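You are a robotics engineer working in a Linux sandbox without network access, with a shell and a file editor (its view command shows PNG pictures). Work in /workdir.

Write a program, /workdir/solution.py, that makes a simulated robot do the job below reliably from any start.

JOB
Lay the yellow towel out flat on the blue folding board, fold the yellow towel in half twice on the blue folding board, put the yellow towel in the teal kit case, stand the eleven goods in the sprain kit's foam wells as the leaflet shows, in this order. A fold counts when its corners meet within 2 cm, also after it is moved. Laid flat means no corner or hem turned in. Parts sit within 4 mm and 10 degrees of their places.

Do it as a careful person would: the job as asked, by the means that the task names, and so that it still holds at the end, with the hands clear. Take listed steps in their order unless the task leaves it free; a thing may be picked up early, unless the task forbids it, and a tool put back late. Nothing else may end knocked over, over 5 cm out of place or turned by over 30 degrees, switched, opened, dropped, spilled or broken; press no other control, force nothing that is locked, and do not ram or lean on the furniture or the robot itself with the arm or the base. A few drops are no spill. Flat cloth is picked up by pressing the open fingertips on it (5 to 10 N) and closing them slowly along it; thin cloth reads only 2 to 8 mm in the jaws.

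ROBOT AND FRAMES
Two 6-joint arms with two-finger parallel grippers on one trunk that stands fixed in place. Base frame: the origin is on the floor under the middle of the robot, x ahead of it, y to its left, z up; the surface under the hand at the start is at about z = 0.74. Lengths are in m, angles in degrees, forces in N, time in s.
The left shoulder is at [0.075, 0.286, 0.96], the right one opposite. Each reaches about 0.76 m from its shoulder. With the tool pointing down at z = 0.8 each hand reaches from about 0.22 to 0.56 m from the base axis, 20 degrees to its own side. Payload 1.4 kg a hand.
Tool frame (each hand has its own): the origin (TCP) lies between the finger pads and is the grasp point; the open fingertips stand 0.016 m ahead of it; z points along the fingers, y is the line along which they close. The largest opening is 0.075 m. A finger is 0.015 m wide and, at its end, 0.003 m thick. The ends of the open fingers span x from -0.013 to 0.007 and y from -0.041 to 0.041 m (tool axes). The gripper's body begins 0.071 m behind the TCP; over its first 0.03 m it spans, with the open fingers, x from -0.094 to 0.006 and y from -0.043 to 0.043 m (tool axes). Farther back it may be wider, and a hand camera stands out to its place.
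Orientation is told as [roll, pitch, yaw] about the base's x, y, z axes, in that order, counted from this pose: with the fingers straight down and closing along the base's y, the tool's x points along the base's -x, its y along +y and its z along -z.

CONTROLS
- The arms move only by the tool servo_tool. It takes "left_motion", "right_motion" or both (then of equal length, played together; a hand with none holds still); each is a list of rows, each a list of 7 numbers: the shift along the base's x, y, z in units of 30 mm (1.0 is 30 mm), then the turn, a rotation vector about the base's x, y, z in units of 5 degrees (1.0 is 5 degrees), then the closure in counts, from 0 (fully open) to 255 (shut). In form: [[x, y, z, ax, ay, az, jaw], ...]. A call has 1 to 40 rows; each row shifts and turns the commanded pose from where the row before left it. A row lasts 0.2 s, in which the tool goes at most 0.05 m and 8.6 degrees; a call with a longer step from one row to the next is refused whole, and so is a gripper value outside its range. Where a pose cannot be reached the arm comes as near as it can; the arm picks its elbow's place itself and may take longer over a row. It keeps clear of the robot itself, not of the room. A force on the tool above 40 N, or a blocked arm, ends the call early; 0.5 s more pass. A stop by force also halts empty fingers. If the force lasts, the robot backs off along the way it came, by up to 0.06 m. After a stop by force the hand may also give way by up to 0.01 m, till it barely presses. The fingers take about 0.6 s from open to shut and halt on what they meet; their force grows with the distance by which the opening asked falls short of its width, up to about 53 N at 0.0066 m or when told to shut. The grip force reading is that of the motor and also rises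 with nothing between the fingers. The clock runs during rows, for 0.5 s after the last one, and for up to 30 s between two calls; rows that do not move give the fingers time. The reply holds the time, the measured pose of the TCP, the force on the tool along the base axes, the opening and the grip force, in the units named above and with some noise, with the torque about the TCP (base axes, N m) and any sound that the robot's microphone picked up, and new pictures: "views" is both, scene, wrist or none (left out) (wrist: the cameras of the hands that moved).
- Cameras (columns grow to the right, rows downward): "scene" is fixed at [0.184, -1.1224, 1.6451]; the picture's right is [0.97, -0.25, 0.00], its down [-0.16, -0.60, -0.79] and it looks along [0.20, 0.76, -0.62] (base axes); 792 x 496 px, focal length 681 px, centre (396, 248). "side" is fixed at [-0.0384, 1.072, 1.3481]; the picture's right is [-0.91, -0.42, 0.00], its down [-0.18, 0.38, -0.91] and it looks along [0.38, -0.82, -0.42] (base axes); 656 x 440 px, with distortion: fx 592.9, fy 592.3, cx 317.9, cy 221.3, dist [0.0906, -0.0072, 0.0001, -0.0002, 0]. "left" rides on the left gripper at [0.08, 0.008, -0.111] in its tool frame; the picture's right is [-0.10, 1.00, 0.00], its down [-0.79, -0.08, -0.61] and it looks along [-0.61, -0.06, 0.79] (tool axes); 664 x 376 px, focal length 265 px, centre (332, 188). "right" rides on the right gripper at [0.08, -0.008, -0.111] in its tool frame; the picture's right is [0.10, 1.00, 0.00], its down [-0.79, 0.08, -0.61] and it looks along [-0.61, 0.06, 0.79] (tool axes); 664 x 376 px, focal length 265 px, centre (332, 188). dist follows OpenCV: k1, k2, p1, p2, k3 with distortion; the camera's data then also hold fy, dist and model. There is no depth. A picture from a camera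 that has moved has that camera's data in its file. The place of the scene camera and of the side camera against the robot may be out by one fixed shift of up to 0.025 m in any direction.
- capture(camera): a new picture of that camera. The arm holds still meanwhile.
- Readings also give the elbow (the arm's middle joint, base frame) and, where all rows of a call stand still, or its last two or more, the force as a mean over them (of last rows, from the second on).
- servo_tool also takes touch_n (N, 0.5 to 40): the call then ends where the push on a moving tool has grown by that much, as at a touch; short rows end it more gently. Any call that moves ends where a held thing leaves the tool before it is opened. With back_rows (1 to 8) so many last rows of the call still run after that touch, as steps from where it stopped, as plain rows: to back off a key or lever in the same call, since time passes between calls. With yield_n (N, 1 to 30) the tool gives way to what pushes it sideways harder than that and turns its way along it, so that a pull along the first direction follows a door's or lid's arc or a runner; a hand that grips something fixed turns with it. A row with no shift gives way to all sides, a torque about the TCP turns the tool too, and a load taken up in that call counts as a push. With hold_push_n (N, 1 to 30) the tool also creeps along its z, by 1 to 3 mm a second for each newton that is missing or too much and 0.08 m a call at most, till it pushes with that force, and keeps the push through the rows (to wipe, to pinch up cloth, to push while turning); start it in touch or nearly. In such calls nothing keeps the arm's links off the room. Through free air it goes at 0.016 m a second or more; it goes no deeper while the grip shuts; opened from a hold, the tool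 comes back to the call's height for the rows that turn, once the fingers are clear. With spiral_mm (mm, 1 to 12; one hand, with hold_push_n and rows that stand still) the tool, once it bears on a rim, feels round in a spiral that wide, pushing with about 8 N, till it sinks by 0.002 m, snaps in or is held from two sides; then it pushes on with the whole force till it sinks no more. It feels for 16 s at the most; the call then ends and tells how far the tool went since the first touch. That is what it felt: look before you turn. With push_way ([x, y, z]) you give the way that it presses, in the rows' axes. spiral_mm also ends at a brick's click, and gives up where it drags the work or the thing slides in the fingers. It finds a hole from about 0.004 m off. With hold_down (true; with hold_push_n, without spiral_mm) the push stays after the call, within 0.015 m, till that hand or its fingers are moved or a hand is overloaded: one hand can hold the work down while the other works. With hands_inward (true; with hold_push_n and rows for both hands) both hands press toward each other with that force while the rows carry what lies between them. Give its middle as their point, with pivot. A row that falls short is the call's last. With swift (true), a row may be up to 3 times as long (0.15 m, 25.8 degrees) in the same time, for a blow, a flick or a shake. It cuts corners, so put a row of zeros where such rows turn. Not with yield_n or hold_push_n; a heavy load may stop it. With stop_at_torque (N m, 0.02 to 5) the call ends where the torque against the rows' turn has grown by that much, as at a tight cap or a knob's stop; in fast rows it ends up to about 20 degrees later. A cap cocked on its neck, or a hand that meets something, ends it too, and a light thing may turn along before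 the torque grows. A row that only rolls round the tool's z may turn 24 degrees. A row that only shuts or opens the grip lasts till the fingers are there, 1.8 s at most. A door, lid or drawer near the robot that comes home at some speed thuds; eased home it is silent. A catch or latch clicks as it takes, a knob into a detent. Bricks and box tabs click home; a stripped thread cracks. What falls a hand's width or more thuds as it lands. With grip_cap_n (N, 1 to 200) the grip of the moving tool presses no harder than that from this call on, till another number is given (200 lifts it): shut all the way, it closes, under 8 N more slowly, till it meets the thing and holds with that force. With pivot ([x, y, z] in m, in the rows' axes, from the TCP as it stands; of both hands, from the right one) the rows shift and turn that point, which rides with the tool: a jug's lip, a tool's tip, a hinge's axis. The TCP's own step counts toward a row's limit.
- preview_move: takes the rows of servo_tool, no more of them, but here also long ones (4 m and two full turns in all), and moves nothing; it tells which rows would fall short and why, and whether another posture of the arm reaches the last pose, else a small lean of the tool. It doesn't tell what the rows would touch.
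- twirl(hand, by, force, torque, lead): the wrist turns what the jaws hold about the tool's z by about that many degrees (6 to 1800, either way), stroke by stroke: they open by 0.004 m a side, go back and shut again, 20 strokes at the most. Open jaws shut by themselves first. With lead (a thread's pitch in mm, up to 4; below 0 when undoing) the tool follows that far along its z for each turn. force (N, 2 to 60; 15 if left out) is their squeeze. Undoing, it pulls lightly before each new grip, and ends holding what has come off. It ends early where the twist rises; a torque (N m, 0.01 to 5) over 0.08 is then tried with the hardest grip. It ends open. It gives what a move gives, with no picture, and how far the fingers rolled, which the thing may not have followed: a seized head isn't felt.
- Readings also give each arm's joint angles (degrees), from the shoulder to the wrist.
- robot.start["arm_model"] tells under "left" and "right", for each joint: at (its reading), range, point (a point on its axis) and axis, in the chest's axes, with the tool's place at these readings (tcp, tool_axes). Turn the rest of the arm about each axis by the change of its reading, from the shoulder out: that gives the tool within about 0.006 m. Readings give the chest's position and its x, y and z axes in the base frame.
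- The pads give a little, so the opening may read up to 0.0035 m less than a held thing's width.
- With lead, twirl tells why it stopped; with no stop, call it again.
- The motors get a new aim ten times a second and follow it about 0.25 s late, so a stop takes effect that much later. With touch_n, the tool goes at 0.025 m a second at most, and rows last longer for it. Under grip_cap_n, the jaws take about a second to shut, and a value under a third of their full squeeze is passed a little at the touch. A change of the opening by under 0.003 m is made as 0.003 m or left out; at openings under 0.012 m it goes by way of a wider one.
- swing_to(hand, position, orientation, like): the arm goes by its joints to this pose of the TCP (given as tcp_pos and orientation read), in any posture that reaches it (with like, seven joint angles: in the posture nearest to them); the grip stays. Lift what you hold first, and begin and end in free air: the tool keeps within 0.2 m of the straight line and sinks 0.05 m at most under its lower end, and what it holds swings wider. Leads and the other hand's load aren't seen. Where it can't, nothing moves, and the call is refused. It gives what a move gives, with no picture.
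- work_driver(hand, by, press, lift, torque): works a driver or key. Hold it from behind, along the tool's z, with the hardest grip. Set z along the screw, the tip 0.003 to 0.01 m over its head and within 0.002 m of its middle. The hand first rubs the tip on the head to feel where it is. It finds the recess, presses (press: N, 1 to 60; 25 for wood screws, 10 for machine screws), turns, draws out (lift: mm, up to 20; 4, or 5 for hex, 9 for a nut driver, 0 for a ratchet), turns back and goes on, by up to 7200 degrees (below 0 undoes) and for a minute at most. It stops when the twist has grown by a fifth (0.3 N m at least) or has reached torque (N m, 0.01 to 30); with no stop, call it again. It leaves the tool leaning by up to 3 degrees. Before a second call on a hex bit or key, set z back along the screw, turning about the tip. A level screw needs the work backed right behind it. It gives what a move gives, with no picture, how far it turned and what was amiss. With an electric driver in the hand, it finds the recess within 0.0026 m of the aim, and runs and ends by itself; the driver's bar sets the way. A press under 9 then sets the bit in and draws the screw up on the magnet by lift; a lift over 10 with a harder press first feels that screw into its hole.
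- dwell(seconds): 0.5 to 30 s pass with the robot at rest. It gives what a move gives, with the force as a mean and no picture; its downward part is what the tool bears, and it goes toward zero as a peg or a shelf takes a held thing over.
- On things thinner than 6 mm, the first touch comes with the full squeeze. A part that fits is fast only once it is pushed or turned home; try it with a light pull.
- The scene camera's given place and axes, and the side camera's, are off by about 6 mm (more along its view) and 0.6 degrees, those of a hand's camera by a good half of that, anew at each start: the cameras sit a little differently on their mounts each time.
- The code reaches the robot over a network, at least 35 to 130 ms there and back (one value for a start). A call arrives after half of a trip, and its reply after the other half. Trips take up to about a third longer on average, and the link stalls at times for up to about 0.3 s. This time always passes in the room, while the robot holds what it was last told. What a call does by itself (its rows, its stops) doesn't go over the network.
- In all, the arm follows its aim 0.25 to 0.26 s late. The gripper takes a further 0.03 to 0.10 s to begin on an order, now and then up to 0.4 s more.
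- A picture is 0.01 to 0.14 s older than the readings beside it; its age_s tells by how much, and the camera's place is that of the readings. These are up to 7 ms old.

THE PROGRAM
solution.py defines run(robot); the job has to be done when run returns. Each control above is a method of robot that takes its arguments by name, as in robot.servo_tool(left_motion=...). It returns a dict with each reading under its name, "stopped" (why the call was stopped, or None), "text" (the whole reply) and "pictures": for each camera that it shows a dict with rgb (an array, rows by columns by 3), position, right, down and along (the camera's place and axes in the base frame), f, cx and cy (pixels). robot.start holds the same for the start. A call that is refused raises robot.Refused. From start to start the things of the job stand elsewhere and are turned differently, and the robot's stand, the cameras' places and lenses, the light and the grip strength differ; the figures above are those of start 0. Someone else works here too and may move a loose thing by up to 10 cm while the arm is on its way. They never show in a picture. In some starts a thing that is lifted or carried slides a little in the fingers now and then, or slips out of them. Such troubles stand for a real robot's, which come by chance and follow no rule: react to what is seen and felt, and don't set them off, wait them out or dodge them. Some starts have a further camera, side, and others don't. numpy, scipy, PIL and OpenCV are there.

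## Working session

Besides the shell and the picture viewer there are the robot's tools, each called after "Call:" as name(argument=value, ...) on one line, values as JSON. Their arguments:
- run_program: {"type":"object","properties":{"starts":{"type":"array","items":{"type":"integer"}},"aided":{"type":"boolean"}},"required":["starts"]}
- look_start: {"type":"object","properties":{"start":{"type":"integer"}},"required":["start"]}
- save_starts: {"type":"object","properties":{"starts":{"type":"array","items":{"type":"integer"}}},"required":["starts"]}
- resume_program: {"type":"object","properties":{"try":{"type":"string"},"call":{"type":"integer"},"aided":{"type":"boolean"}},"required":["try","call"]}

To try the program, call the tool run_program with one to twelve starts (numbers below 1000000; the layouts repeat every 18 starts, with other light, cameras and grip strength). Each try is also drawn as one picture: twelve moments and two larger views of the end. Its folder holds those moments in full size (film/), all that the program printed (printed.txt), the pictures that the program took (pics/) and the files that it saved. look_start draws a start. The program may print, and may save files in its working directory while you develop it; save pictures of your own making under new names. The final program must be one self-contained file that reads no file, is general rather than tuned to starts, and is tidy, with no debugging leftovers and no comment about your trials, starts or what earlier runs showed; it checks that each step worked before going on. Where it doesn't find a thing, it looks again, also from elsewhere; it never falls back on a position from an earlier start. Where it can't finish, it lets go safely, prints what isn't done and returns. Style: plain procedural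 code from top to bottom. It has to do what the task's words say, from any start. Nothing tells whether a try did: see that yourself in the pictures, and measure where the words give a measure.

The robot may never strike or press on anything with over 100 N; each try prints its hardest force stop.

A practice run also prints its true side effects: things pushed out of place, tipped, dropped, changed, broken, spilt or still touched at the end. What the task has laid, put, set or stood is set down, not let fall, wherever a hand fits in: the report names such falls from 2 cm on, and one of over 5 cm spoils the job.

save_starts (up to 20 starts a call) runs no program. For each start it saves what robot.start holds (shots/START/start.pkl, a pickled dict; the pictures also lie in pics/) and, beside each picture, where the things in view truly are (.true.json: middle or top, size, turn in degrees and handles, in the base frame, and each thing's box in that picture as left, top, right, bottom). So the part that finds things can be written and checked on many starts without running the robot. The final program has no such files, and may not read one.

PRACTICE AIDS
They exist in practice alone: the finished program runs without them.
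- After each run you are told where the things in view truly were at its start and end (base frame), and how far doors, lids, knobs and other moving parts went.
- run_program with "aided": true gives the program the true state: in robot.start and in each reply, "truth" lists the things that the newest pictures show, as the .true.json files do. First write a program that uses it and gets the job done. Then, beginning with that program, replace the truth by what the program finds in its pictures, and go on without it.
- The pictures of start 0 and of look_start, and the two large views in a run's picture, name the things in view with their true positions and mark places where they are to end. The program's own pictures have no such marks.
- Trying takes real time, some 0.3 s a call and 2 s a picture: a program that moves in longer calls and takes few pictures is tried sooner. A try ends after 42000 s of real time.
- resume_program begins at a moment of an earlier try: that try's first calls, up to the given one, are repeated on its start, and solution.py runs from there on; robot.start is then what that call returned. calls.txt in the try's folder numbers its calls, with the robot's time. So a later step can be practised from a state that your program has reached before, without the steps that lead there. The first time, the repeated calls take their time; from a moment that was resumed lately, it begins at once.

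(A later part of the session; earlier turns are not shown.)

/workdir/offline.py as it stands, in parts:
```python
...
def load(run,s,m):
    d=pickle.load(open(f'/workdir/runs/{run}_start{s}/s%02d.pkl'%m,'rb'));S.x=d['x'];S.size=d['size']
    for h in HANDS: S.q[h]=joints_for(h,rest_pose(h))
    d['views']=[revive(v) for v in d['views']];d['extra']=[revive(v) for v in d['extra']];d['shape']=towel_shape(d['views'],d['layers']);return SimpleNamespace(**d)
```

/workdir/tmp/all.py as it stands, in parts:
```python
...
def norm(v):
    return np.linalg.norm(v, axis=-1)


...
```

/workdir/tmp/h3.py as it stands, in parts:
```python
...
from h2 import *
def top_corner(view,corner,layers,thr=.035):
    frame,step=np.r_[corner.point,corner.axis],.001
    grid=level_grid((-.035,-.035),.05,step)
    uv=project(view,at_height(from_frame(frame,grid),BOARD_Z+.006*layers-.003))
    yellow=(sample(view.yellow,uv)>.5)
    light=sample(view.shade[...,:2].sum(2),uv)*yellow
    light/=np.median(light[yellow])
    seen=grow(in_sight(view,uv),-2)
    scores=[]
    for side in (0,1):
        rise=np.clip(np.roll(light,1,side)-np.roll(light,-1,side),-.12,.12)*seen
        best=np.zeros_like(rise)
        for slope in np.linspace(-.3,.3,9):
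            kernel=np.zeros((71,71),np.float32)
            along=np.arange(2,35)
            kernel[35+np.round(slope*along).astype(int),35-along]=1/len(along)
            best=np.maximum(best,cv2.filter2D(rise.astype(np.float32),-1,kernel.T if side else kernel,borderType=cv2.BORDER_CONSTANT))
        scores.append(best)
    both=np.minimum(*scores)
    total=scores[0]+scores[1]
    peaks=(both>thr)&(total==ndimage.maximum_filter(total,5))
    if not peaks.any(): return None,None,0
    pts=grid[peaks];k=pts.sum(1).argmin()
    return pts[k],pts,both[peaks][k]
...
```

View /workdir/tmp/a.png

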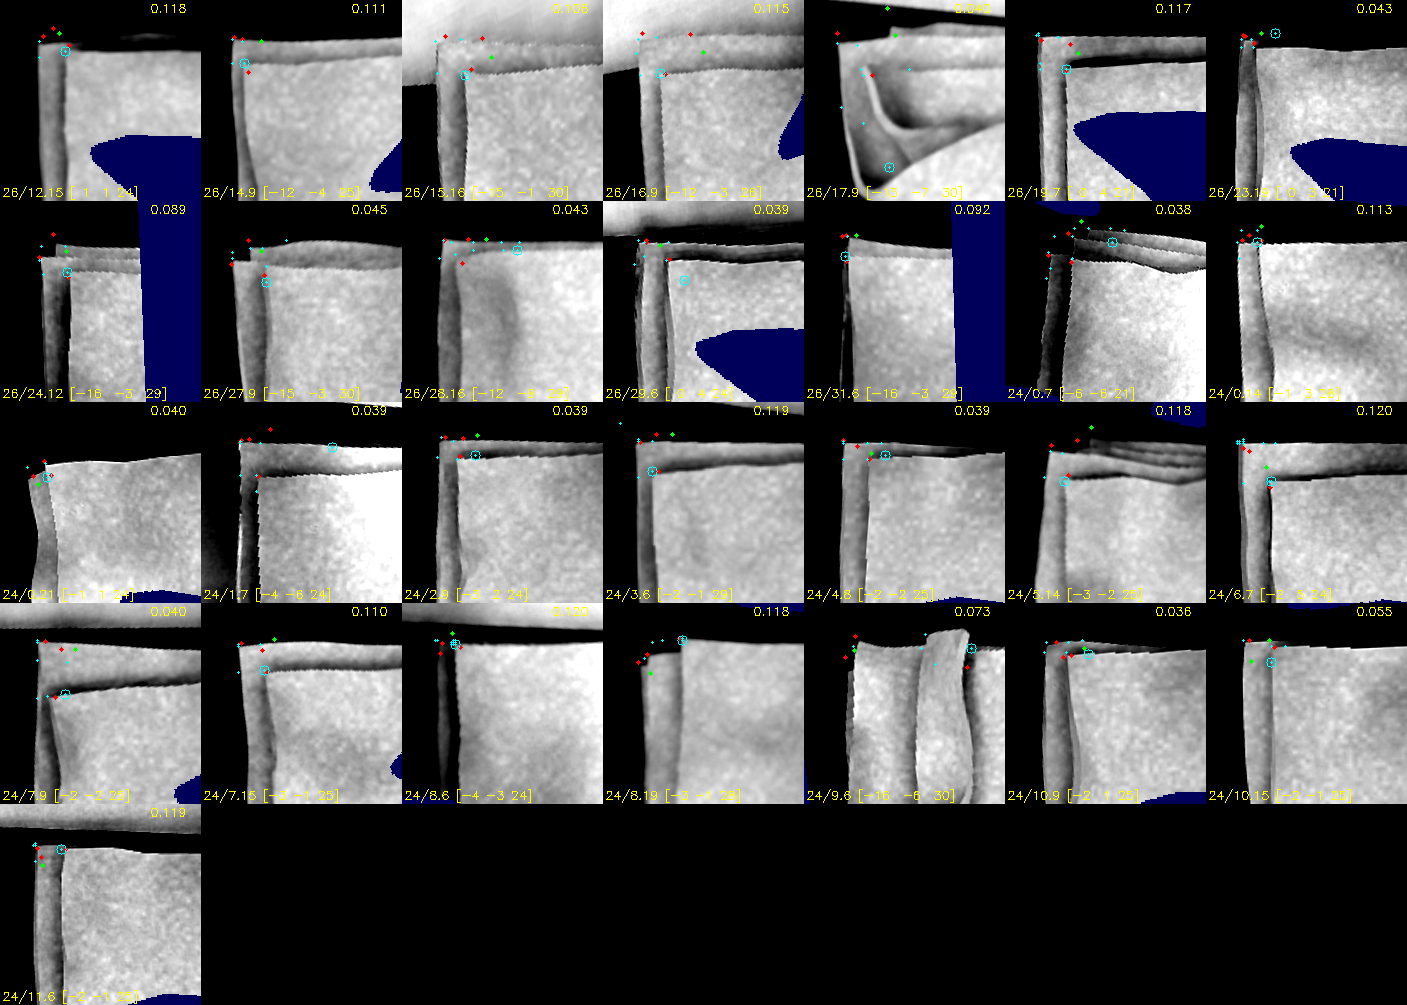

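```bash
cd /workdir; sed -i 's/thr=.035/thr=.062/' tmp/h3.py; python3 tmp/h3.py bay 026,024 0; cp tmp/a.png tmp/b.png; python3 tmp/h3.py L2 026 0
```

```text
(no output)
```

View /workdir/tmp/b.png

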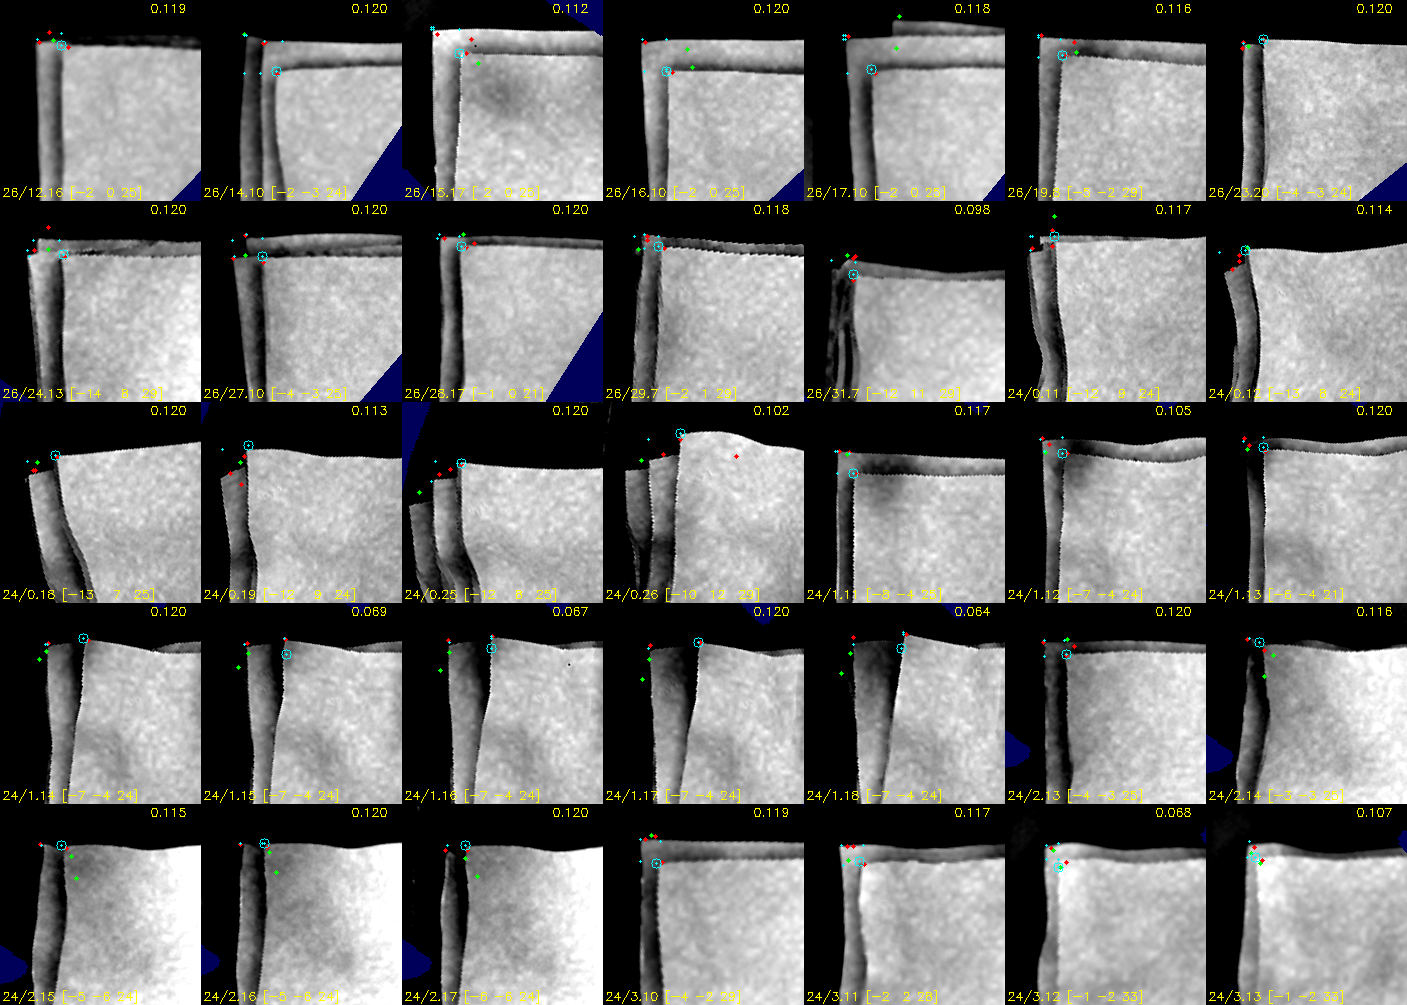

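View /workdir/tmp/a.png

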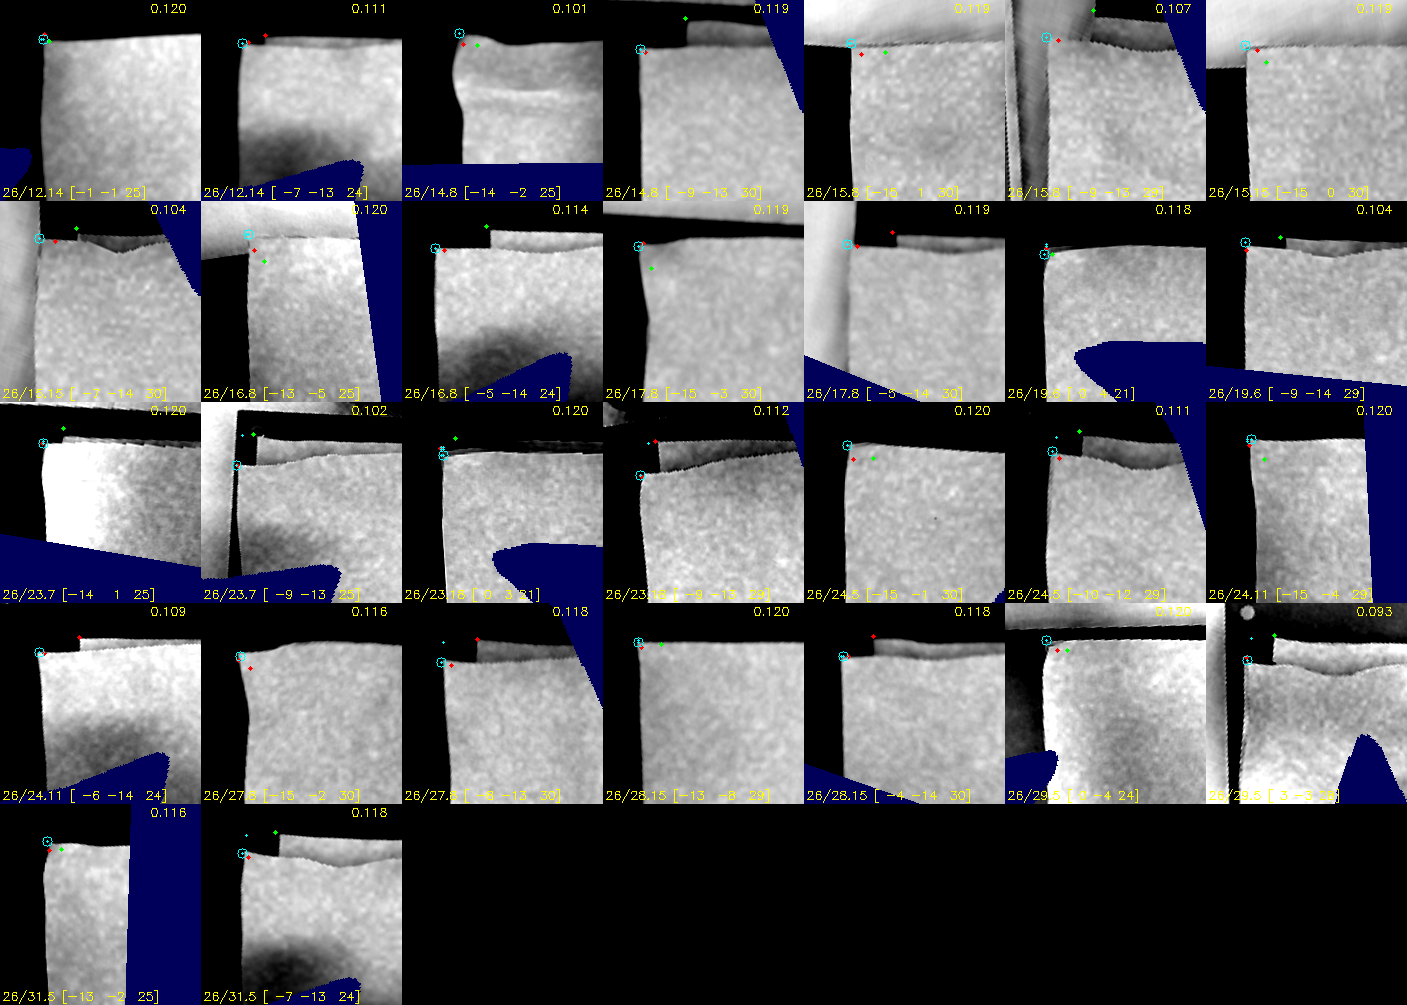

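```bash
cd /workdir; cat > tmp/q5.py <<'E'
import glob,pickle,numpy as np,re
rows=[]
for f in sorted(glob.glob('/workdir/runs/02[46]_start*/s*.pkl')):
    if 'snap' in f: continue
    d=pickle.load(open(f,'rb'));T=d['T']
    if T['lies_open']>=.985:
        C=np.array(T['own_corners']);rows.append(np.linalg.norm(np.roll(C,-1,0)-C,axis=1)*1000)
rows=np.array(rows);print(rows.round().astype(int).tolist());print(np.percentile(rows,[10,50,90],axis=0).round());print({k:v for k,v in T.items()})
E
python3 tmp/q5.py; for s in 15 23 24; do echo == $s; awk '/^\[L2/{c++} c==1' runs/026_start$s/dev.txt | grep -E '^\[|close|MISSED' | cut -c1-70 | head -24; done
```

```text
[[295, 268, 291, 280], [288, 277, 294, 269], [293, 278, 295, 271], [292, 272, 293, 279], [299, 277, 292, 272], [291, 273, 292, 278], [297, 279, 289, 269], [294, 279, 296, 270], [295, 272, 294, 273], [293, 272, 291, 279], [292, 270, 297, 273], [289, 268, 294, 277], [295, 274, 299, 273], [292, 273, 295, 278], [298, 274, 296, 279], [294, 271, 298, 278], [292, 280, 298, 274], [295, 274, 298, 276], [295, 274, 290, 276], [287, 276, 298, 267], [290, 278, 298, 271], [292, 272, 295, 277], [295, 270, 292, 278], [294, 278, 294, 274], [290, 269, 298, 273], [296, 272, 291, 278], [292, 272, 292, 279]]
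[[290. 270. 291. 270.]
 [293. 273. 294. 276.]
 [296. 279. 298. 279.]]
{'name': 'yellow towel', 'centre': [0.383, -0.099, 0.757], 'corners': [[0.45, -0.163, 0.759], [0.452, -0.03, 0.747], [0.307, -0.035, 0.753], [0.317, -0.166, 0.747]], 'top_z': 0.783, 'own_corners': [[0.451, -0.033, 0.762], [0.44, -0.034, 0.771], [0.452, -0.03, 0.747], [0.452, -0.034, 0.756]], 'lies_open': 0.25}
== 15
[L2 m8 c112 t265 r40 sp0.52/0.51 v110] [ 23 288] [[536, 393, 3], [534,
close l 4.1 t22 s-19,1 z5
[tail m9 c127 t299 r45 sp0.28/0.5 v1]
close r 4.9 t25 s-3,-3 z3
[apex m10 c138 t330 r49 sp0.39/0.46 v1]
close l 4.1 t9 s-8,0 z0
[L1 m11 c154 t373 r55 sp0.97/0.95 v11]
close r 6.1 t11 s-5,0 z2 l 3.8 t5 s0,-2 z0
[L1 m12 c171 t423 r59 sp0.92/0.91 v11]
close r 6.4 t13 s-3,2 z3 l 6.4 t9 s0,0 z0
[L1 m13 c188 t473 r64 sp0.87/0.86 v11]
close r 4.9 t13 s-3,-1 z1 l 3.8 t9 s-2,0 z0
[L1 m14 c205 t523 r69 sp1.03/0.99 v11]
close r 3.8 t13 s-4,0 z3 l 4.9 t9 s-3,0 z1
== 23
[L2 m7 c91 t213 r28 sp0.50/0.53 v11] [ 17 287] [[567, 293, 13], [575, 
close l 3.8 t12 s-18,0 z3
[tail m8 c106 t248 r33 sp0.16/0.39 v1]
MISSED(the towel hangs too short) MISSED the towel hangs too short  []
[L1 m9 c119 t268 r34 sp0.42/0.42 v11111]
close l 5.5 t9 s-6,0 z2
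[tail m10 c130 t300 r39 sp0.37/0.44 v1]
close r 7.8 t7 s1,0 z2
[apex m11 c142 t332 r45 sp0.34/0.35 v1]
close l 4.3 t9 s-5,0 z2
[L1 m12 c160 t380 r52 sp0.41/0.41 v111]
close l 2.9 t37 s-20,-4 z-3
[tail m13 c171 t411 r56 sp0.12/0.27 v1]
MISSED(the towel hangs too short) MISSED the towel hangs too short  []
[L1 m14 c180 t429 r57 sp0.32/0.32 v111]
close l 4.1 t9 s-8,0 z2
[tail m15 c193 t459 r61 sp0.40/0.47 v11]
close r 2.9 t23 s0,-1 z0
[apex m16 c207 t494 r66 sp0.47/0.46 v11]
close l 4.1 t9 s-9,0 z0
[L1 m17 c223 t538 r71 sp1.00/0.99 v11]
close r 2.9 t9 s-6,0 z0 l 3.5 t9 s-4,0 z1
== 24
[L2 m5 c82 t188 r27 sp0.50/0.51 v11] [ 17 281] [[607, 128, 20], [599, 
close l 8.3 t7 s-17,0 z3
[tail m6 c97 t221 r31 sp0.57/0.5 v1]
close r 6.1 t47 s0,-16 z3
[apex m7 c109 t252 r37 sp0.24/0.37 v1]
close l 6.4 t9 s-6,0 z0
[L1 m8 c125 t297 r44 sp0.69/0.69 v11]
close r 3.5 t50 s-5,-13 z0 l 3.8 t42 s-18,-1 z1
[L1 m9 c143 t346 r49 sp1.01/0.99 v11]
close r 4.8 t11 s-2,1 z3 l 4.8 t9 s-1,2 z0
[L1 m10 c160 t397 r54 sp1.02/1.0 v11]
close r 3.5 t13 s1,5 z3 l 3.8 t9 s-1,0 z0
```

```bash
cd /workdir; cat src/g_goods.py
```

```text
# --------------------------------------------------------------------------------------- planning a grip
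# A hold is the right tool's pose in a good's axes. A place is a foot and axes that a good is to have.

PAD = np.array([0.001, 0.0, 0.010])
GRIP_DEPTH = {"bandage": 0.016, "jar": 0.013, "can": 0.022, "roll": 0.005, "box": 0.017, "vial": 0.015}
HEADINGS, TILTS = np.arange(0, 360, 7.5) * DEG, np.arange(-60, 101, 2.5) * DEG
FINGER_GAP = 0.006


def distance_to(good, points):
    half = half_size(good.kind)
    local = (points - good.foot) @ good.axes - half * UP
    if good.kind == "box":
        return outside_box(local, half)
    return outside_box(stack(norm(local[..., :2]), local[..., 2]), half[1:])


def finger_points(width):
    """Points all over the two fingers, in the tool's axes."""
    rings = FINGER.reshape(4, 4, 3)
    rings = np.vstack([np.linspace(a, b, count, endpoint=False) for a, b, count in zip(rings, rings[1:], (4, 3, 2))]
                      + [rings[3:]])
    backs = np.linspace(rings[:, 1], rings[:, 3], 5).reshape(-1, 3)
    points = np.vstack([rings[:, 0], backs]) + [0, width / 2, 0]
    return np.vstack([points, points * [1, -1, 1]])


def body_points():
    """Points on the underside of the right hand's body and round its camera, in the tool's axes."""
    palm = stack(*combinations(np.linspace(-0.094, 0.006, 6), np.linspace(-0.045, 0.045, 6), [-0.06]))
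    back = stack(*combinations([-0.094, 0.006], np.linspace(-0.045, 0.045, 4), [-0.08, -0.1, -0.13, -0.16]))
    camera = S.mount["right"][0] + stack(*combinations(*[(-0.012, 0.012)] * 3))
    return np.vstack([palm, back, camera, S.mount["right"][0] - np.outer([0.03, 0.05], [1, 0, 0])])


def placed(points, pose):
    return pose[0][..., None, :] + points @ np.swapaxes(pose[1], -1, -2)


def goods_gap(points, but):
    """The least distance from each set of points to all the goods but one."""
    near = [good for good in S.goods if good is not but and norm(points[..., :2] - good.foot[:2]).min() < 0.12]
    return np.min([np.full(points.shape[:-2], 0.05)] + [distance_to(good, points).min(-1) for good in near], 0)


def ground_gap(points):
    return (points[..., 2] - ground_under(points)).min(-1)


def leaflet_line():
    """The leaflet stands beyond this x and leans away from the robot."""
    return S.x[BOARD][0] + BOARD_HALF[0] + 0.02


def crowding(gap, wanted):
    return np.where(gap > 0, 3 * np.maximum(1 - gap / wanted, 0) ** 2, np.inf)


def holds_on(kind, depth, short):
    """The holds on a good, some way below its top and short of its middle, for each tilt and each heading."""
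    headings = np.arange(4) * np.pi / 2 if kind == "box" else HEADINGS
    axes = attitude(headings, TILTS[:, None])
    return (GOODS[kind][1] - depth) * UP - axes @ PAD - short * at_height(axes[..., 2], 0.0), axes


def width_of(kind, hold):
    """How wide a good is between the fingers."""
    return 2 * np.where((kind == "box") & (np.abs(hold[1][..., 0, 1]) > 0.7), BOX_HALF[0], GOODS[kind][0])


def pose_at(place, hold):
    return place.foot + turned(place.axes, hold[0]), place.axes @ hold[1]


def hold_costs(good, place, holds, gap):
    """What it costs to have holds on a good at places, with the fingers `gap` from its sides."""
    tcp, axes = pose_at(place, holds)
    axes = np.broadcast_to(axes, tcp.shape + (3,))
    q, above = (joints_for("right", (tcp + rise * UP, axes)) for rise in (0, 0.08))
    cost = np.maximum(2 * strain_of("right", q), strain_of("right", above))
    cost += crowding(np.minimum(body_gap("right", q), body_gap("right", above)), 0.016) * 0.7
    widths = np.broadcast_to(width_of(good.kind, holds), cost.shape)
    farthest = max(leaflet_line(), place.foot[..., 0].max() + 0.03)
    for width in np.unique(widths):
        for part, air in ((finger_points(width + 2 * gap), 0.0), (body_points(), 0.007)):
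            pick = np.isfinite(cost) & (widths == width)
            if pick.any():
                points = placed(part, (tcp[pick], axes[pick]))
                ahead = (farthest + 0.35 * (points[..., 2] - TABLE_Z) - points[..., 0]).min(-1)
                cost[pick] += crowding(goods_gap(points, good) - air, 0.009) + crowding(ahead, 0.006) / 3
                cost[pick] += crowding(ground_gap(points) - air + 0.005, air + 0.006) / 2
    sight = np.linspace(S.mount["right"][0], PAD + 0.02 * UP, 12)[2:-2]
    return cost + 0.7 * (goods_gap(placed(sight, (tcp, axes)), good) < 0.006)


def well_place(index):
    foot = at_height(from_frame(S.x[CASE], WELLS[index][1]), FLOOR_Z)
    return SimpleNamespace(foot=foot, axes=rot_z(S.x[CASE][2]))


def entry(index, ways):
    """The places by which a good enters its well: leaning toward a way, low edge first, on to the wall, upright."""
    kind, well = WELLS[index][0], well_place(index)
    lean, bias = (16 if kind == "vial" else 12) * DEG, 0.004 if kind == "box" else 0.003
    dip = lean * norm(half_size(kind)[:2]) / np.sqrt(2) * (1.35 if kind == "box" else 1)
    way = rot_z(ways + S.x[CASE][2])
    stops = [(-bias, dip + 0.009, 1), (-bias, dip + 0.0025, 1), (-bias, -0.0015, 1), (0.002, -0.0045, 1),
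             (0.003, -0.008, 0.35), (0.001, FLOOR_Z - FOAM_Z, 0)]
    return [SimpleNamespace(foot=at_height(well.foot, FOAM_Z + z) + along * way[..., 0],
                            axes=way @ rot_y(share * lean) @ rot_z(-ways)) for along, z, share in stops]


def entry_costs(good, index, holds):
    """The ways in which a good may lean into a well, and what each costs with each of some holds."""
    ways = (np.arange(4) + 0.5) * np.pi / 2 if good.kind == "box" else np.arange(8) * np.pi / 4
    place = entry(index, ways[:, None])[3]
    skin = placed(np.vstack([points for _, points, _ in surface(good.kind, 0.004)]), (place.foot, place.axes))
    sideways = direction(ways) @ holds[1][:, :2, 1].T
    return ways, hold_costs(good, place, holds, 0) + crowding(goods_gap(skin, good), 0.004) - 0.5 * sideways ** 2 + 0.5


def free_spots(good):
    """The roomiest spots on the table at three distances that suit the right hand, and what each costs."""
    spots = at_height(level_grid((0.42, -0.35), (0.12, 0.18), 0.03).reshape(3, -1, 2), TABLE_Z)
    room = np.minimum(goods_gap(spots[..., None, :] + 0.01 * UP, good),
                      outside_box(to_frame(S.x[CASE], spots), CASE_HALF) - 0.02)
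    costs = crowding(room - GOODS[good.kind][0], 0.025) + 30 * norm(spots[..., :2] - [0.38, -0.36]) ** 2
    return spots[range(3), costs.argmin(1)], costs.min(1)


def plan_move(good, index=None):
    """The cheapest way to move a good to a well or else to a free spot: its cost and the holds at both ends."""
    spots = [(resting(good.kind, spot[:2], 0, 0), cost) for spot, cost in zip(*free_spots(good))]
    if posture_of(good):
        spots += [(resting(good.kind, spots[0][0].foot[:2], side * 110 * DEG, posture_of(good)), 3) for side in (1, -1)]
    best = SimpleNamespace(cost=np.inf)
    for depth, short, extra in ((1, 0, 0), (0.45, 0, 1.5), (0.3, 0.009 if good.kind == "box" else 0.004, 4)):
        if best.cost < extra:
            break
        holds = holds_on(good.kind, max(depth * GRIP_DEPTH[good.kind], 0.002), short)
        taking = hold_costs(good, good, holds, FINGER_GAP) + extra + 1 - good.match
        for tcp, axes in S.missed:
            alike = np.trace(axes.T @ good.axes @ holds[1], axis1=-2, axis2=-1) > 1 + 2 * np.cos(20 * DEG)
            taking += 0.8 * alike * (norm(pose_at(good, holds)[0] - tcp) < 0.03)
        taking += ((TILTS[:, None] - 12 * DEG) / (50 * DEG if index is None else 25 * DEG)) ** 2
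        taking += 20 * (good.axes @ holds[1])[..., 2, 1] ** 2
        turns = np.arange(taking.shape[1])
        turns = np.abs(wrap(turns - turns[:, None], len(turns)))
        changes = np.where((good.kind == "box") & (turns % 2 == 1) & (index is not None), np.inf, 0.003 * turns)
        for place, cost in spots if index is None else [(well_place(index), 0)]:
            pairs = taking[:, :, None] + hold_costs(good, place, holds, 0.0025)[:, None] + changes + cost
            costs = pairs.min(1)
            pick = np.unravel_index(np.argsort(costs, None)[:80], costs.shape)
            costs = costs[pick]
            if index is not None:
                costs += entry_costs(good, index, (holds[0][pick], holds[1][pick]))[1].min(0)
            if costs.min() < best.cost:
                tilt, last = np.array(pick)[:, costs.argmin()]
                first = pairs[tilt, :, last].argmin()
                take, leave = ((holds[0][tilt, i], holds[1][tilt, i]) for i in (first, first if index is None else last))
                best = SimpleNamespace(cost=costs.min(), good=good, index=index, take=take, leave=leave)
    return best


def plan_for(index):
    """The next move toward filling a well: straight there, or by way of a free spot where the grip is awkward."""
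    loose = [good for good in S.goods if good.well is None]
    fitting = [good for good in loose if good.kind == WELLS[index][0]]
    best = min((plan_move(good, index) for good in fitting), key=lambda plan: plan.cost)
    neighbours = [good for good in loose if any(0 < norm(good.foot - other.foot) < 0.09 for other in fitting)]
    for goods, limit in ((fitting, 2.9), (neighbours, 99)):
        if best.cost > limit:
            plans = [plan_move(good) for good in goods if not good.shifted]
            best = min([best] + plans, key=lambda plan: plan.cost + 1.5 * (plan is not best))
    if not np.isfinite(best.cost):
        see_goods(look_from_above(at_height(patch(fitting[0].foot, 0.04), TABLE_Z + 0.03), S.looked_from, 0.88))
        if len(S.looked_from) > 4:
            raise Stuck(f"there is no way to take the {WELLS[index][0]}")
        raise Missed("a good seems out of reach")
    return best


# ------------------------------------------------------------------------------------- handling the goods

def cross_over(pose, width):
    """Take the right hand to a pose: up, over all that stands in the way and clear of the leaflet, and down."""
    now, held = tool_pose("right"), S.held
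    points = [finger_points(max(width, opening("right"))), body_points()]
    points = np.vstack(points + ([(outline_points(held.kind) - held.hold[0]) @ held.hold[1]] if held else []))
    turning = norm(vector_of(pose[1] @ now[1].T)) > 30 * DEG or norm(pose[0] - now[0]) > 0.05
    for height in np.arange(0, 0.25, 0.012) + min(now[0][2], pose[0][2]):
        ends = [(np.array([np.clip(0.21, x, x + 0.02), y, max(z, height)]), axes) for (x, y, z), axes in (now, pose)]
        inner = [(np.r_[np.clip(place[0], 0.23, leaflet_line() - 0.11), place[1:]], axes) for place, axes in ends]
        route = [ends[0], *(inner if turning else []), ends[1]]
        across = np.vstack([np.linspace(joints_for("right", a), joints_for("right", b),
                                        3 * int(np.ceil(way_between("right", a, b) / 0.035)) + 1)[1:]
                            for a, b in zip(route, route[1:])] + [joints_for("right", ends[1])] * 3)
        swept = placed(points, real_pose("right", S.x[PART["right"]], across, S.play["right"], S.slack["right"]))
        if min(goods_gap(swept, held).min(), ground_gap(swept).min()) > 0.014:
            break
    rise = paths_through({"right": [ends[0]]}, 0.025)["right"]
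    sink = [joints_for("right", blend(ends[1], pose, share))
            for share in shares_of(way_between("right", ends[1], pose), 0.025, True)]
    path = rise + list(across[2:-3:3]) + sink
    done = pursue({"right": path}, {"right": np.where(np.arange(len(path)) < len(rise), S.jaw["right"], width)})
    check_hold()
    return done


def check_hold():
    """Keep the held good's pose up to date with the hand, and notice when it has slipped out."""
    good = S.held
    if good:
        tcp, axes = tool_pose("right")
        good.axes = axes @ good.hold[1].T
        good.foot = tcp - good.axes @ good.hold[0]
        if opening("right") < 0.5 * width_of(good.kind, good.hold):
            S.held, S.search = None, tcp[:2]
            forget(good)
            raise Missed("a good has slipped out")


def look_at_goods():
    """A picture by the right hand, with the seated goods following the case and the held one the hand."""
    check_hold()
    view = look("right")
    check_hold()
    for good in S.goods:
        if good.well is not None:
            vars(good).update(vars(well_place(good.well)))
    return view


def look_from_above(points, tried, lowest=0.92):
    pose = viewpoint("right", points, lowest, tried)
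    tried.append(pose[0])
    cross_over(pose, OPEN)
    return look_at_goods()


def missing_kinds():
    known = [good.kind for good in S.goods]
    return [kind for kind in GOODS if known.count(kind) < [each for each, _ in WELLS].count(kind)]


def find_goods():
    """Look over the table from one place after another, beginning where one went missing, till all are known."""
    spots, tried, rounds = [], [], 0
    while missing_kinds():
        if not len(spots):
            if rounds == 3:
                raise Stuck("not to be found: " + ", ".join(missing_kinds()))
            spots = level_grid((0.48, -0.3 + 0.1 * rounds), (0.3, 0.26 + 0.16 * rounds), 0.04).reshape(-1, 2)
            spots, rounds = at_height(spots, TABLE_Z + 0.03), rounds + 1
        middle = spots[norm(spots[:, :2] - S.search).argmin()]
        view = look_from_above(spots[norm(spots - middle) < 0.17], tried)
        see_goods(view, missing_kinds() if S.handled or rounds > 1 else ())
        seen = in_sight(view, project(view, spots)) & (norm(spots - view.pose[0]) < 0.45)
        spots = spots[~seen & (norm(spots - middle) > 0.05)]


def headroom(good):
    """How far the hand has to rise from its hold for the fingertips to clear a good."""
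    return placed(outline_points(good.kind), (good.foot, good.axes))[:, 2].max() + 0.014


def take(plan):
    """Grip a good after a close look at it."""
    good, width = plan.good, float(width_of(plan.good.kind, plan.take))
    S.handled, S.search = True, good.foot[:2]
    for _ in range(2):
        pose = pose_at(good, plan.take)
        rise = headroom(good) - (pose[0] + pose[1] @ FINGERTIPS)[2]
        cross_over(shifted(pose, rise * UP), width + 2 * FINGER_GAP)
        see_goods(look_at_goods())
        if not any(each is good for each in S.goods):
            raise Missed("a good is not where it was")
        if norm(pose_at(good, plan.take)[0] + rise * UP - tool_pose("right")[0]) < 0.012:
            break
    if not np.isfinite(hold_costs(good, good, (plan.take[0][None], plan.take[1][None]), FINGER_GAP - 0.002)).all():
        raise Missed("there is no room for the fingers")
    pose = pose_at(good, plan.take)
    pursue(paths_through({"right": [shifted(pose, (rise - 0.006) * UP)]}, 0.01))
    settle({"right": shifted(pose, (rise - 0.006) * UP)}, 0.003)
    if glide({"right": [pose]}, 0.01) and norm(tool_pose("right")[0] - pose[0]) < 0.008:
        work_jaws({"right": [0, 0]}, grip_cap_n=14 if good.kind == "box" else 18, free=False)
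    if not -0.0055 < opening("right") - width < 0.004:
        work_jaws({"right": [width + 2 * FINGER_GAP] * 3}, free=False)
        pursue(paths_through({"right": [shifted(tool_pose("right"), rise * UP)]}, 0.012))
        S.missed.append(pose)
        forget(good)
        raise Missed("the fingers did not close on the good")
    off, across = good.axes.T @ (tool_pose("right")[0] - pose[0]), plan.take[1][:, 1]
    off = plan.leave[1] @ plan.take[1].T @ (off - across * (off @ across))
    good.hold, good.doubt, S.held = (plan.leave[0] + off, plan.leave[1]), 2.5 if stands(good) else 6, good
    check_hold()


def look_in_hand():
    """See how the held good really sits between the fingers."""
    view, good = look_at_goods(), S.held
    tcp, axes = tool_pose("right")
    across, up = axes[:, 1], good.axes[:, 2]
    for doubt, turn in np.array([(good.doubt, 0.14), (11, 0.3)]) * (0.6 if good.kind == "roll" else 1):
        shifts = [0.0015 * doubt * up, 0.0011 * doubt * np.cross(across, up), 0.002 * across]
        seen = fit_good(good, [view], shifts, [turn * across], tcp + axes @ PAD)
        if seen.match > 0.42 and seen.shown > 0.25:
            good.hold, good.doubt = (seen.axes.T @ (tcp - seen.foot), seen.axes.T @ axes), 1
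            break
    check_hold()
    return view


def release():
    """Press the held good home, open the fingers as far as there is room, and lift them off."""
    good, width = S.held, float(width_of(S.held.kind, S.held.hold))
    bear_down(["right"], 2)
    check_hold()
    gap = np.clip(goods_gap(placed(finger_points(width), tool_pose("right")), good) - 0.003, 0.0028, FINGER_GAP)
    work_jaws({"right": [width + 2 * gap] * 3}, free=False)
    S.held = None
    pursue(paths_through({"right": [shifted(tool_pose("right"), (headroom(good) - tip_of("right")[2]) * UP)]}, 0.01))


def set_down():
    """Stand the held good on a free spot, or lay it there with its top toward the robot if the hold allows no more."""
    good = S.held
    spots, costs = free_spots(good)
    turns = rot_z(HEADINGS) @ np.array([np.eye(3), good.axes])[:, None, None]
    feet = spots[:, None] - (outline_points(good.kind) @ turns[..., 2, :, None]).min(-2) * UP
    costs = costs[:, None] + hold_costs(good, SimpleNamespace(foot=feet, axes=turns), good.hold, FINGER_GAP)
    costs = np.minimum(costs, 99) + 20 * (1 - turns[..., 2, 2]) + 4 * turns[..., 0, 2]
    askew, spot, heading = np.unravel_index(costs.argmin(), costs.shape)
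    place = SimpleNamespace(foot=feet[askew, spot, heading], axes=turns[askew, 0, heading])
    cross_over(shifted(pose_at(place, good.hold), 0.016 * UP), 0)
    look_in_hand()
    glide({"right": [shifted(pose_at(place, good.hold), -0.002 * UP)]}, 0.005, free=False)
    release()
    lying, S.search = posture_of(good), middle_of(good)[:2]
    place = resting(good.kind, S.search, heading_of(good.axes[:, 2 if lying else 0]), lying)
    vars(good).update(vars(place), shifted=not lying)
    see_goods(look_at_goods())


def shows_case(view):
    """Whether a picture has the case, or the goods in it, where they are thought to be."""
    looks = [agreement(good, view) for good in S.goods if good.well is not None]
    return view.case_seen or any(shown > 0.3 and match > 0.35 for shown, match in looks)


def has_entered(good, index):
    """Whether the whole foot of the held good is down in a well."""
    rim = placed(outline_points(good.kind), (good.foot, good.axes))[:16]
    return rim[:, 2].max() < FOAM_Z - 0.004 and norm((good.foot - well_place(index).foot)[:2]) < 0.006


def seat(index):
    """Lower the held good into a well, trying other ways of leaning it until it is seen to be in."""
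    good, failures = S.held, 0
    for _ in range(6):
        ways, costs = entry_costs(good, index, (good.hold[0][None], good.hold[1][None]))
        choice = (costs[:, 0] + failures).argmin()
        if not np.isfinite(costs[choice, 0]):
            break
        cross_over(pose_at(entry(index, ways[choice])[0], good.hold), 0)
        if not shows_case(look_in_hand()):
            cross_over((at_height(tool_pose("right")[0], 0.94), tool_pose("right")[1]), 0)
            find_case("right")
            continue
        stops = [pose_at(place, good.hold) for place in entry(index, ways[choice])]
        if norm(stops[0][0] - tool_pose("right")[0]) > 0.015:
            continue
        glide({"right": stops[1:2]}, 0.006)
        settle({"right": stops[1]}, 0.002)
        glide({"right": stops[2:]}, 0.005, free=False)
        look_in_hand()
        if has_entered(good, index):
            home = shifted(tool_pose("right"), min(FLOOR_Z - good.foot[2], 0) * UP)
            glide({"right": [home if stands(good) else pose_at(well_place(index), good.hold)]}, 0.005, free=False)
            release()
            vars(good).update(vars(well_place(index)), well=index)
            return S.filled.add(index)
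        failures = failures + 0.7 * (np.arange(len(ways)) == choice)
        pursue(paths_through({"right": [shifted(tool_pose("right"), 0.016 * UP)]}, 0.006), free=False)
    raise Missed("a good does not go into its well")


def sits_well(good, views):
    """Whether pictures show a good upright and down in its well."""
    seen = fit_good(good, views, np.eye(3) * 0.002, np.eye(3)[:2] * 0.1, good.foot + 0.01 * UP)
    off, sight = 2 * (middle_of(seen) - middle_of(good)) + good.foot - seen.foot, unit(good.foot - views[-1].pose[0])
    leeway = 1.3 if len(views) > 1 else 1
    return (seen.shown > 0.3 and seen.match > 0.36 / leeway and abs(seen.foot[2] - FLOOR_Z) < 0.0042 * leeway
            and seen.axes[2, 2] > np.cos((12 if good.kind == "roll" else 8) * DEG * leeway)
            and norm(off - sight * (off @ sight)) < 0.0048 * leeway)


def check_seated(good, view):
    """Make sure that a good sits in its well, looking from elsewhere if in doubt; if not, it counts as loose again."""
    views, tried = [view], []
    for _ in range(3):
        if sits_well(good, views):
            return
        tried += list(tool_pose("right")[0] + np.vstack([np.eye(3), -np.eye(3)]) * 0.04)
        views.append(look_from_above(at_height(patch(good.foot, 0.06), FOAM_Z + 0.02), tried, 0.88))
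    if not sits_well(good, views[1:]):
        seen = fit_good(good, views, np.eye(3) * 0.007, np.eye(3)[:2] * 0.3)
        S.filled.remove(good.well)
        vars(good).update(vars(seen), well=None, shifted=False, distance=0.0)
        if seen.match < 0.4:
            S.search = good.foot[:2]
            forget(good)


def stand_goods():
    """Fill the wells in the leaflet's order, and look at them all once more at the end."""
    S.search, S.handled, S.missed, S.looked_from = np.array([0.4, -0.3]), False, [], []
    park("left")
    find_case("right")
    for _ in range(4 * len(WELLS)):
        try:
            if S.held:
                set_down()
            find_goods()
            if len(S.filled) < len(WELLS):
                plan = plan_for(min(set(range(len(WELLS))) - S.filled))
                take(plan)
                if plan.index is not None:
                    seat(plan.index)
                    check_seated(plan.good, look_at_goods())
            else:
                view = look_from_above(at_height(from_frame(S.x[CASE], patch((0.1, 0), (0.06, 0.11))), FOAM_Z), [])
                for good in [good for good in S.goods if good.well is not None]:
                    check_seated(good, view)
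                if len(S.filled) == len(WELLS):
                    return
        except Missed:
            continue
    raise Stuck("the goods do not come to stand in their wells")
```

```bash
cd /workdir; tail -n 12 runs/026_start31/dev.txt | cut -c1-900; cat runs/026_start31/printed.txt | cut -c1-400; sed -n '222,260p' runs/026_start31/calls.txt | cut -c1-220; cat gooddev.py
```

```text
0ban t-35 c1.3 g5 #123 NEW5 bandage [279,-285] [-1,-2,0]0/0 m0.85 GONE5 bandage [338,-298] ? MISSED(a good is not where it was) 
0ban t-35 c1.2 g6 #125 see [-2,-1,0]0/0 w41 |11 [1,1,-1]12/13 |11 [0,2,-1]1/1 in =>  ok  [-1,2,0]0/0 t291 r35 
1ban t-32 c1.2 g10 #140 see [-1,-2,0]0/0 w41 |11 [1,1,-1]12/13 |11 [-1,1,-1]1/1 in =>  ok  [0,2,0]0/0 t323 r37 
2jar t-27 c0.6 g14 #155 see [0,0,0]0/0 w38 |11 [-1,0,1]11/11 |11 [-1,1,3]3/1 in =>  ok  [-1,2,0]0/0 t353 r40 
3can t-29 c1.0 g18 #170 see [0,-1,0]0/0 w34 |11 [-1,0,0]11/11 |11 [-2,1,1]1/1 in =>  ok  [1,1,0]0/0 t382 r42 
4rol t-25 c0.7 g22 #186 see [-2,-1,0]0/0 w41 |10 [0,0,2]12/13 |11 [0,0,1]1/3 OUT[7,0,16] |10 [-1,0,1]12/10 |10 [0,0,1]0/3 in =>  ok  [1,1,0]0/0 t431 r45 
5rol t-22 c0.7 g28 #210 see [0,-1,0]0/0 w39 |11 [-1,-1,2]12/12 |11 [0,-1,2]1/3 OUT[4,-1,15] |11 [-2,-1,1]11/10 |11 [-1,-1,1]1/3 in =>  ok  [-1,-1,0]0/0 t475 r48 
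6box* t-65 c7.0 g34 #232 {#233 40 (right hand): the arm was blocked; the commanded pos} NEW34 box [886,-454] ? m0.82 GONE34 box [778,-393] [4,0,0]0/0 MISSED(a good is not where it was) MISSED(a good seems out of reach) NEW36 box [766,-397] [-7,-4,0]0/0 m0.68 MISSED(a good seems out of reach) 
6box* t-65 c4.4 g37 #239 NEW37 box [824,-432] ? m0.81 GONE37 box [766,-397] [-7,-4,0]0/0 MISSED(a good is not where it was) NEW38 box [767,-397] [-6,-4,0]0/0 m0.67 MISSED(a good seems out of reach) 
6box* t-65 c4.5 g39 #243 NEW39 box [815,-431] ? m0.80 GONE39 box [767,-397] [-6,-4,0]0/0 MISSED(a good is not where it was) NEW40 box [770,-400] [-4,-6,0]0/0 m0.64 MISSED(a good seems out of reach) 
6box* t-67 c6.4 g41 #247 NEW41 box [814,-439] ? m0.78 GONE41 box [770,-400] [-4,-6,0]0/0 MISSED(a good is not where it was) NEW42 box [760,-399] [-13,-6,0]0/0 m0.79 
DONE
   call 233 stopped: stopped in row 40 (right hand): the arm was blocked; the commanded pose is now the measured one
Not done: standing the goods in their wells (there is no way to take the box).
222 456.8 s servo_tool
223 460.3 s servo_tool
224 460.4 s capture
225 462.0 s servo_tool
226 469.8 s servo_tool
227 469.8 s capture
228 471.2 s servo_tool
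229 472.4 s servo_tool
230 473.8 s servo_tool
231 475.4 s servo_tool
232 475.4 s capture
233 485.7 s servo_tool
234 487.7 s servo_tool
235 487.8 s capture
236 499.0 s servo_tool
237 499.1 s capture
238 503.0 s servo_tool
239 503.1 s capture
240 513.2 s servo_tool
241 513.2 s capture
242 525.7 s servo_tool
243 525.7 s capture
244 535.4 s servo_tool
245 535.5 s capture
246 548.0 s servo_tool
247 548.1 s capture
248 560.2 s servo_tool
249 560.4 s capture
250 575.7 s servo_tool
251 575.8 s capture
252 579.5 s servo_tool
# dev wrappers for the goods
DEVG=SimpleNamespace(n=0,case=None,limit=120*60)
def T_case(): return [t for t in (S.robot.truth or []) if t['name']=='teal kit case' and 'centre' in t]
def mine(p): return at_height(from_frame(np.r_[S.x[CASE][:2],S.x[BOARD][2]],np.array(p[:2])-DEVG.case),p[2])
def mm(v): return str((np.asarray(v)*1000).round().astype(int).tolist()).replace(', ',',')
def W(*a): print(*a,end=' ',file=F,flush=True)
def true_of(good,within=.03):
    if DEVG.case is None: return None
    c=middle_of(good);T=[t for t in S.robot.truth if t['name'].endswith(good.kind) and norm(mine(t['centre'])-c)<within]
    return min(T,key=lambda t:norm(mine(t['centre'])-c)) if T else None
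def err(good,within=.03):
    t=true_of(good,within);return '?' if t is None else mm(middle_of(good)-mine(t['centre']))+'%d/%d'%(np.arccos(min(good.axes[2,2],1))/DEG,t['tilt'])
@wrapper('look_at_goods')
def _(old):
    view=old();DEVG.n+=1;f=sys._getframe(2);tag=f.f_code.co_name
    if T_case(): DEVG.case=np.array(T_case()[0]['centre'][:2])
    pickle.dump(dict(view=slim(view),tag=tag,T=S.robot.truth,x=S.x,goods=S.goods,target=S.held,tool=tool_pose('right'),width=opening('right'),filled=S.filled,case_seen=view.case_seen,call=S.robot.n),open('g%03d.pkl'%DEVG.n,'wb'));return view
@wrapper('see_goods')
def _(old,view,fallen=()):
    before=list(S.goods);old(view,fallen);new=[g for g in S.goods if not any(g is b for b in before)];gone=[g for g in before if not any(g is b for b in S.goods)]
    if not S.handled: W('s%d+%d'%(DEVG.n,len(new)));new=[g for g in new if DEVG.case is not None and true_of(g,.008) is None]
    for g in new: W('NEW%d'%DEVG.n,g.kind,mm(g.foot[:2]),err(g),'m%.2f'%g.match)
    for g in gone: W('GONE%d'%DEVG.n,g.kind,mm(g.foot[:2]),err(g))
@wrapper('plan_for')
def _(old,index):
    if time.time()-S.robot.t0>DEVG.limit: raise Stuck('dev time')
    p=old(index);W('\n%d%s%s t%d c%.1f g%d #%d'%(index,p.good.kind[:3],'*' if p.index is None else '',np.arccos(-p.take[1][2,2])/DEG*np.sign(p.take[1][2,0]),p.cost,DEVG.n+1,S.robot.n));DEVG.good=p.good;return p
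@wrapper('work_jaws')
def _(old,widths,**k):
    if 'grip_cap_n' in k: g=DEVG.good;W('see',err(g))
    r=old(widths,**k)
    if 'grip_cap_n' in k: W('w%.0f'%(opening('right')*1000))
    return r
@wrapper('look_in_hand')
def _(old):
    h=S.held.hold;v=old();W('|%d%d%s'%(v.located,v.case_seen,'' if S.held.hold is not h else 'NOFIT'),err(S.held));return v
@wrapper('has_entered')
def _(old,good,index):
    r=old(good,index);W('in' if r else 'OUT'+mm(good.foot-well_place(index).foot));return r
@wrapper('check_seated')
def _(old,good,view):
    n=DEVG.n;old(good,view);last=len(S.filled)==11 and DEVG.__dict__.get('full');DEVG.full=len(S.filled)==11
    if not last or DEVG.n>n or good.well is None: W('=>',good.kind[:3] if last else '','ok' if good.well is not None else 'LOOSE','+%d'%(DEVG.n-n) if DEVG.n>n else '',err(good),'t%d r%d'%(S.reply['clock'],(time.time()-S.robot.t0)/60))
@wrapper('follow')
def _(old,*a,**k):
    r=old(*a,**k)
    if not r and 'hold_push_n' not in k: W('{#%d %s}'%(S.robot.n,(S.reply['stopped'] or '')[15:70] or re.findall(r'\(row \d+: ([^;]*); short by ([\d.]+)',S.reply['text'])[:1]))
    return r
def _init(self,*a): Exception.__init__(self,*a);W('MISSED(%s)'%a[0])
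Missed.__init__=_init
def knock(kind):
    S.search,S.handled,S.missed,S.looked_from=np.array([.4,-.3]),False,[],[];park('left');find_case('right');find_goods()
    p=min((plan_move(g) for g in S.goods if g.kind==kind),key=lambda p:p.cost);DEVG.good=g=p.good;take(p);spots,c=free_spots(g);rng=np.random.default_rng(start_no())
    turns=(rot_z(HEADINGS[::2])[:,None]@rot_y(np.array([72*DEG]))[0]@rot_z(HEADINGS[::4])).reshape(-1,3,3)
    feet=spots[:,None]+.035*UP-(turns@(half_size(kind)*UP))
    cost=c[:,None]+hold_costs(g,SimpleNamespace(foot=feet,axes=turns),g.hold,.006)+rng.random(feet.shape[:2])+10*((turns@g.hold[1])[:,2,1])**2
    i,j=np.unravel_index(cost.argmin(),cost.shape);W('knock',cost.min())
    cross_over(pose_at(SimpleNamespace(foot=feet[i,j],axes=turns[j]),g.hold),0);work_jaws({'right':[.07]*4});S.held=None;S.goods=[]
    glide({'right':[shifted(tool_pose('right'),.06*UP)]});cross_over(rest_pose('right'),OPEN)
    old=globals()['find_goods']
    def f(): S.handled=True;globals()['find_goods']=old;old()
    globals()['find_goods']=f
```

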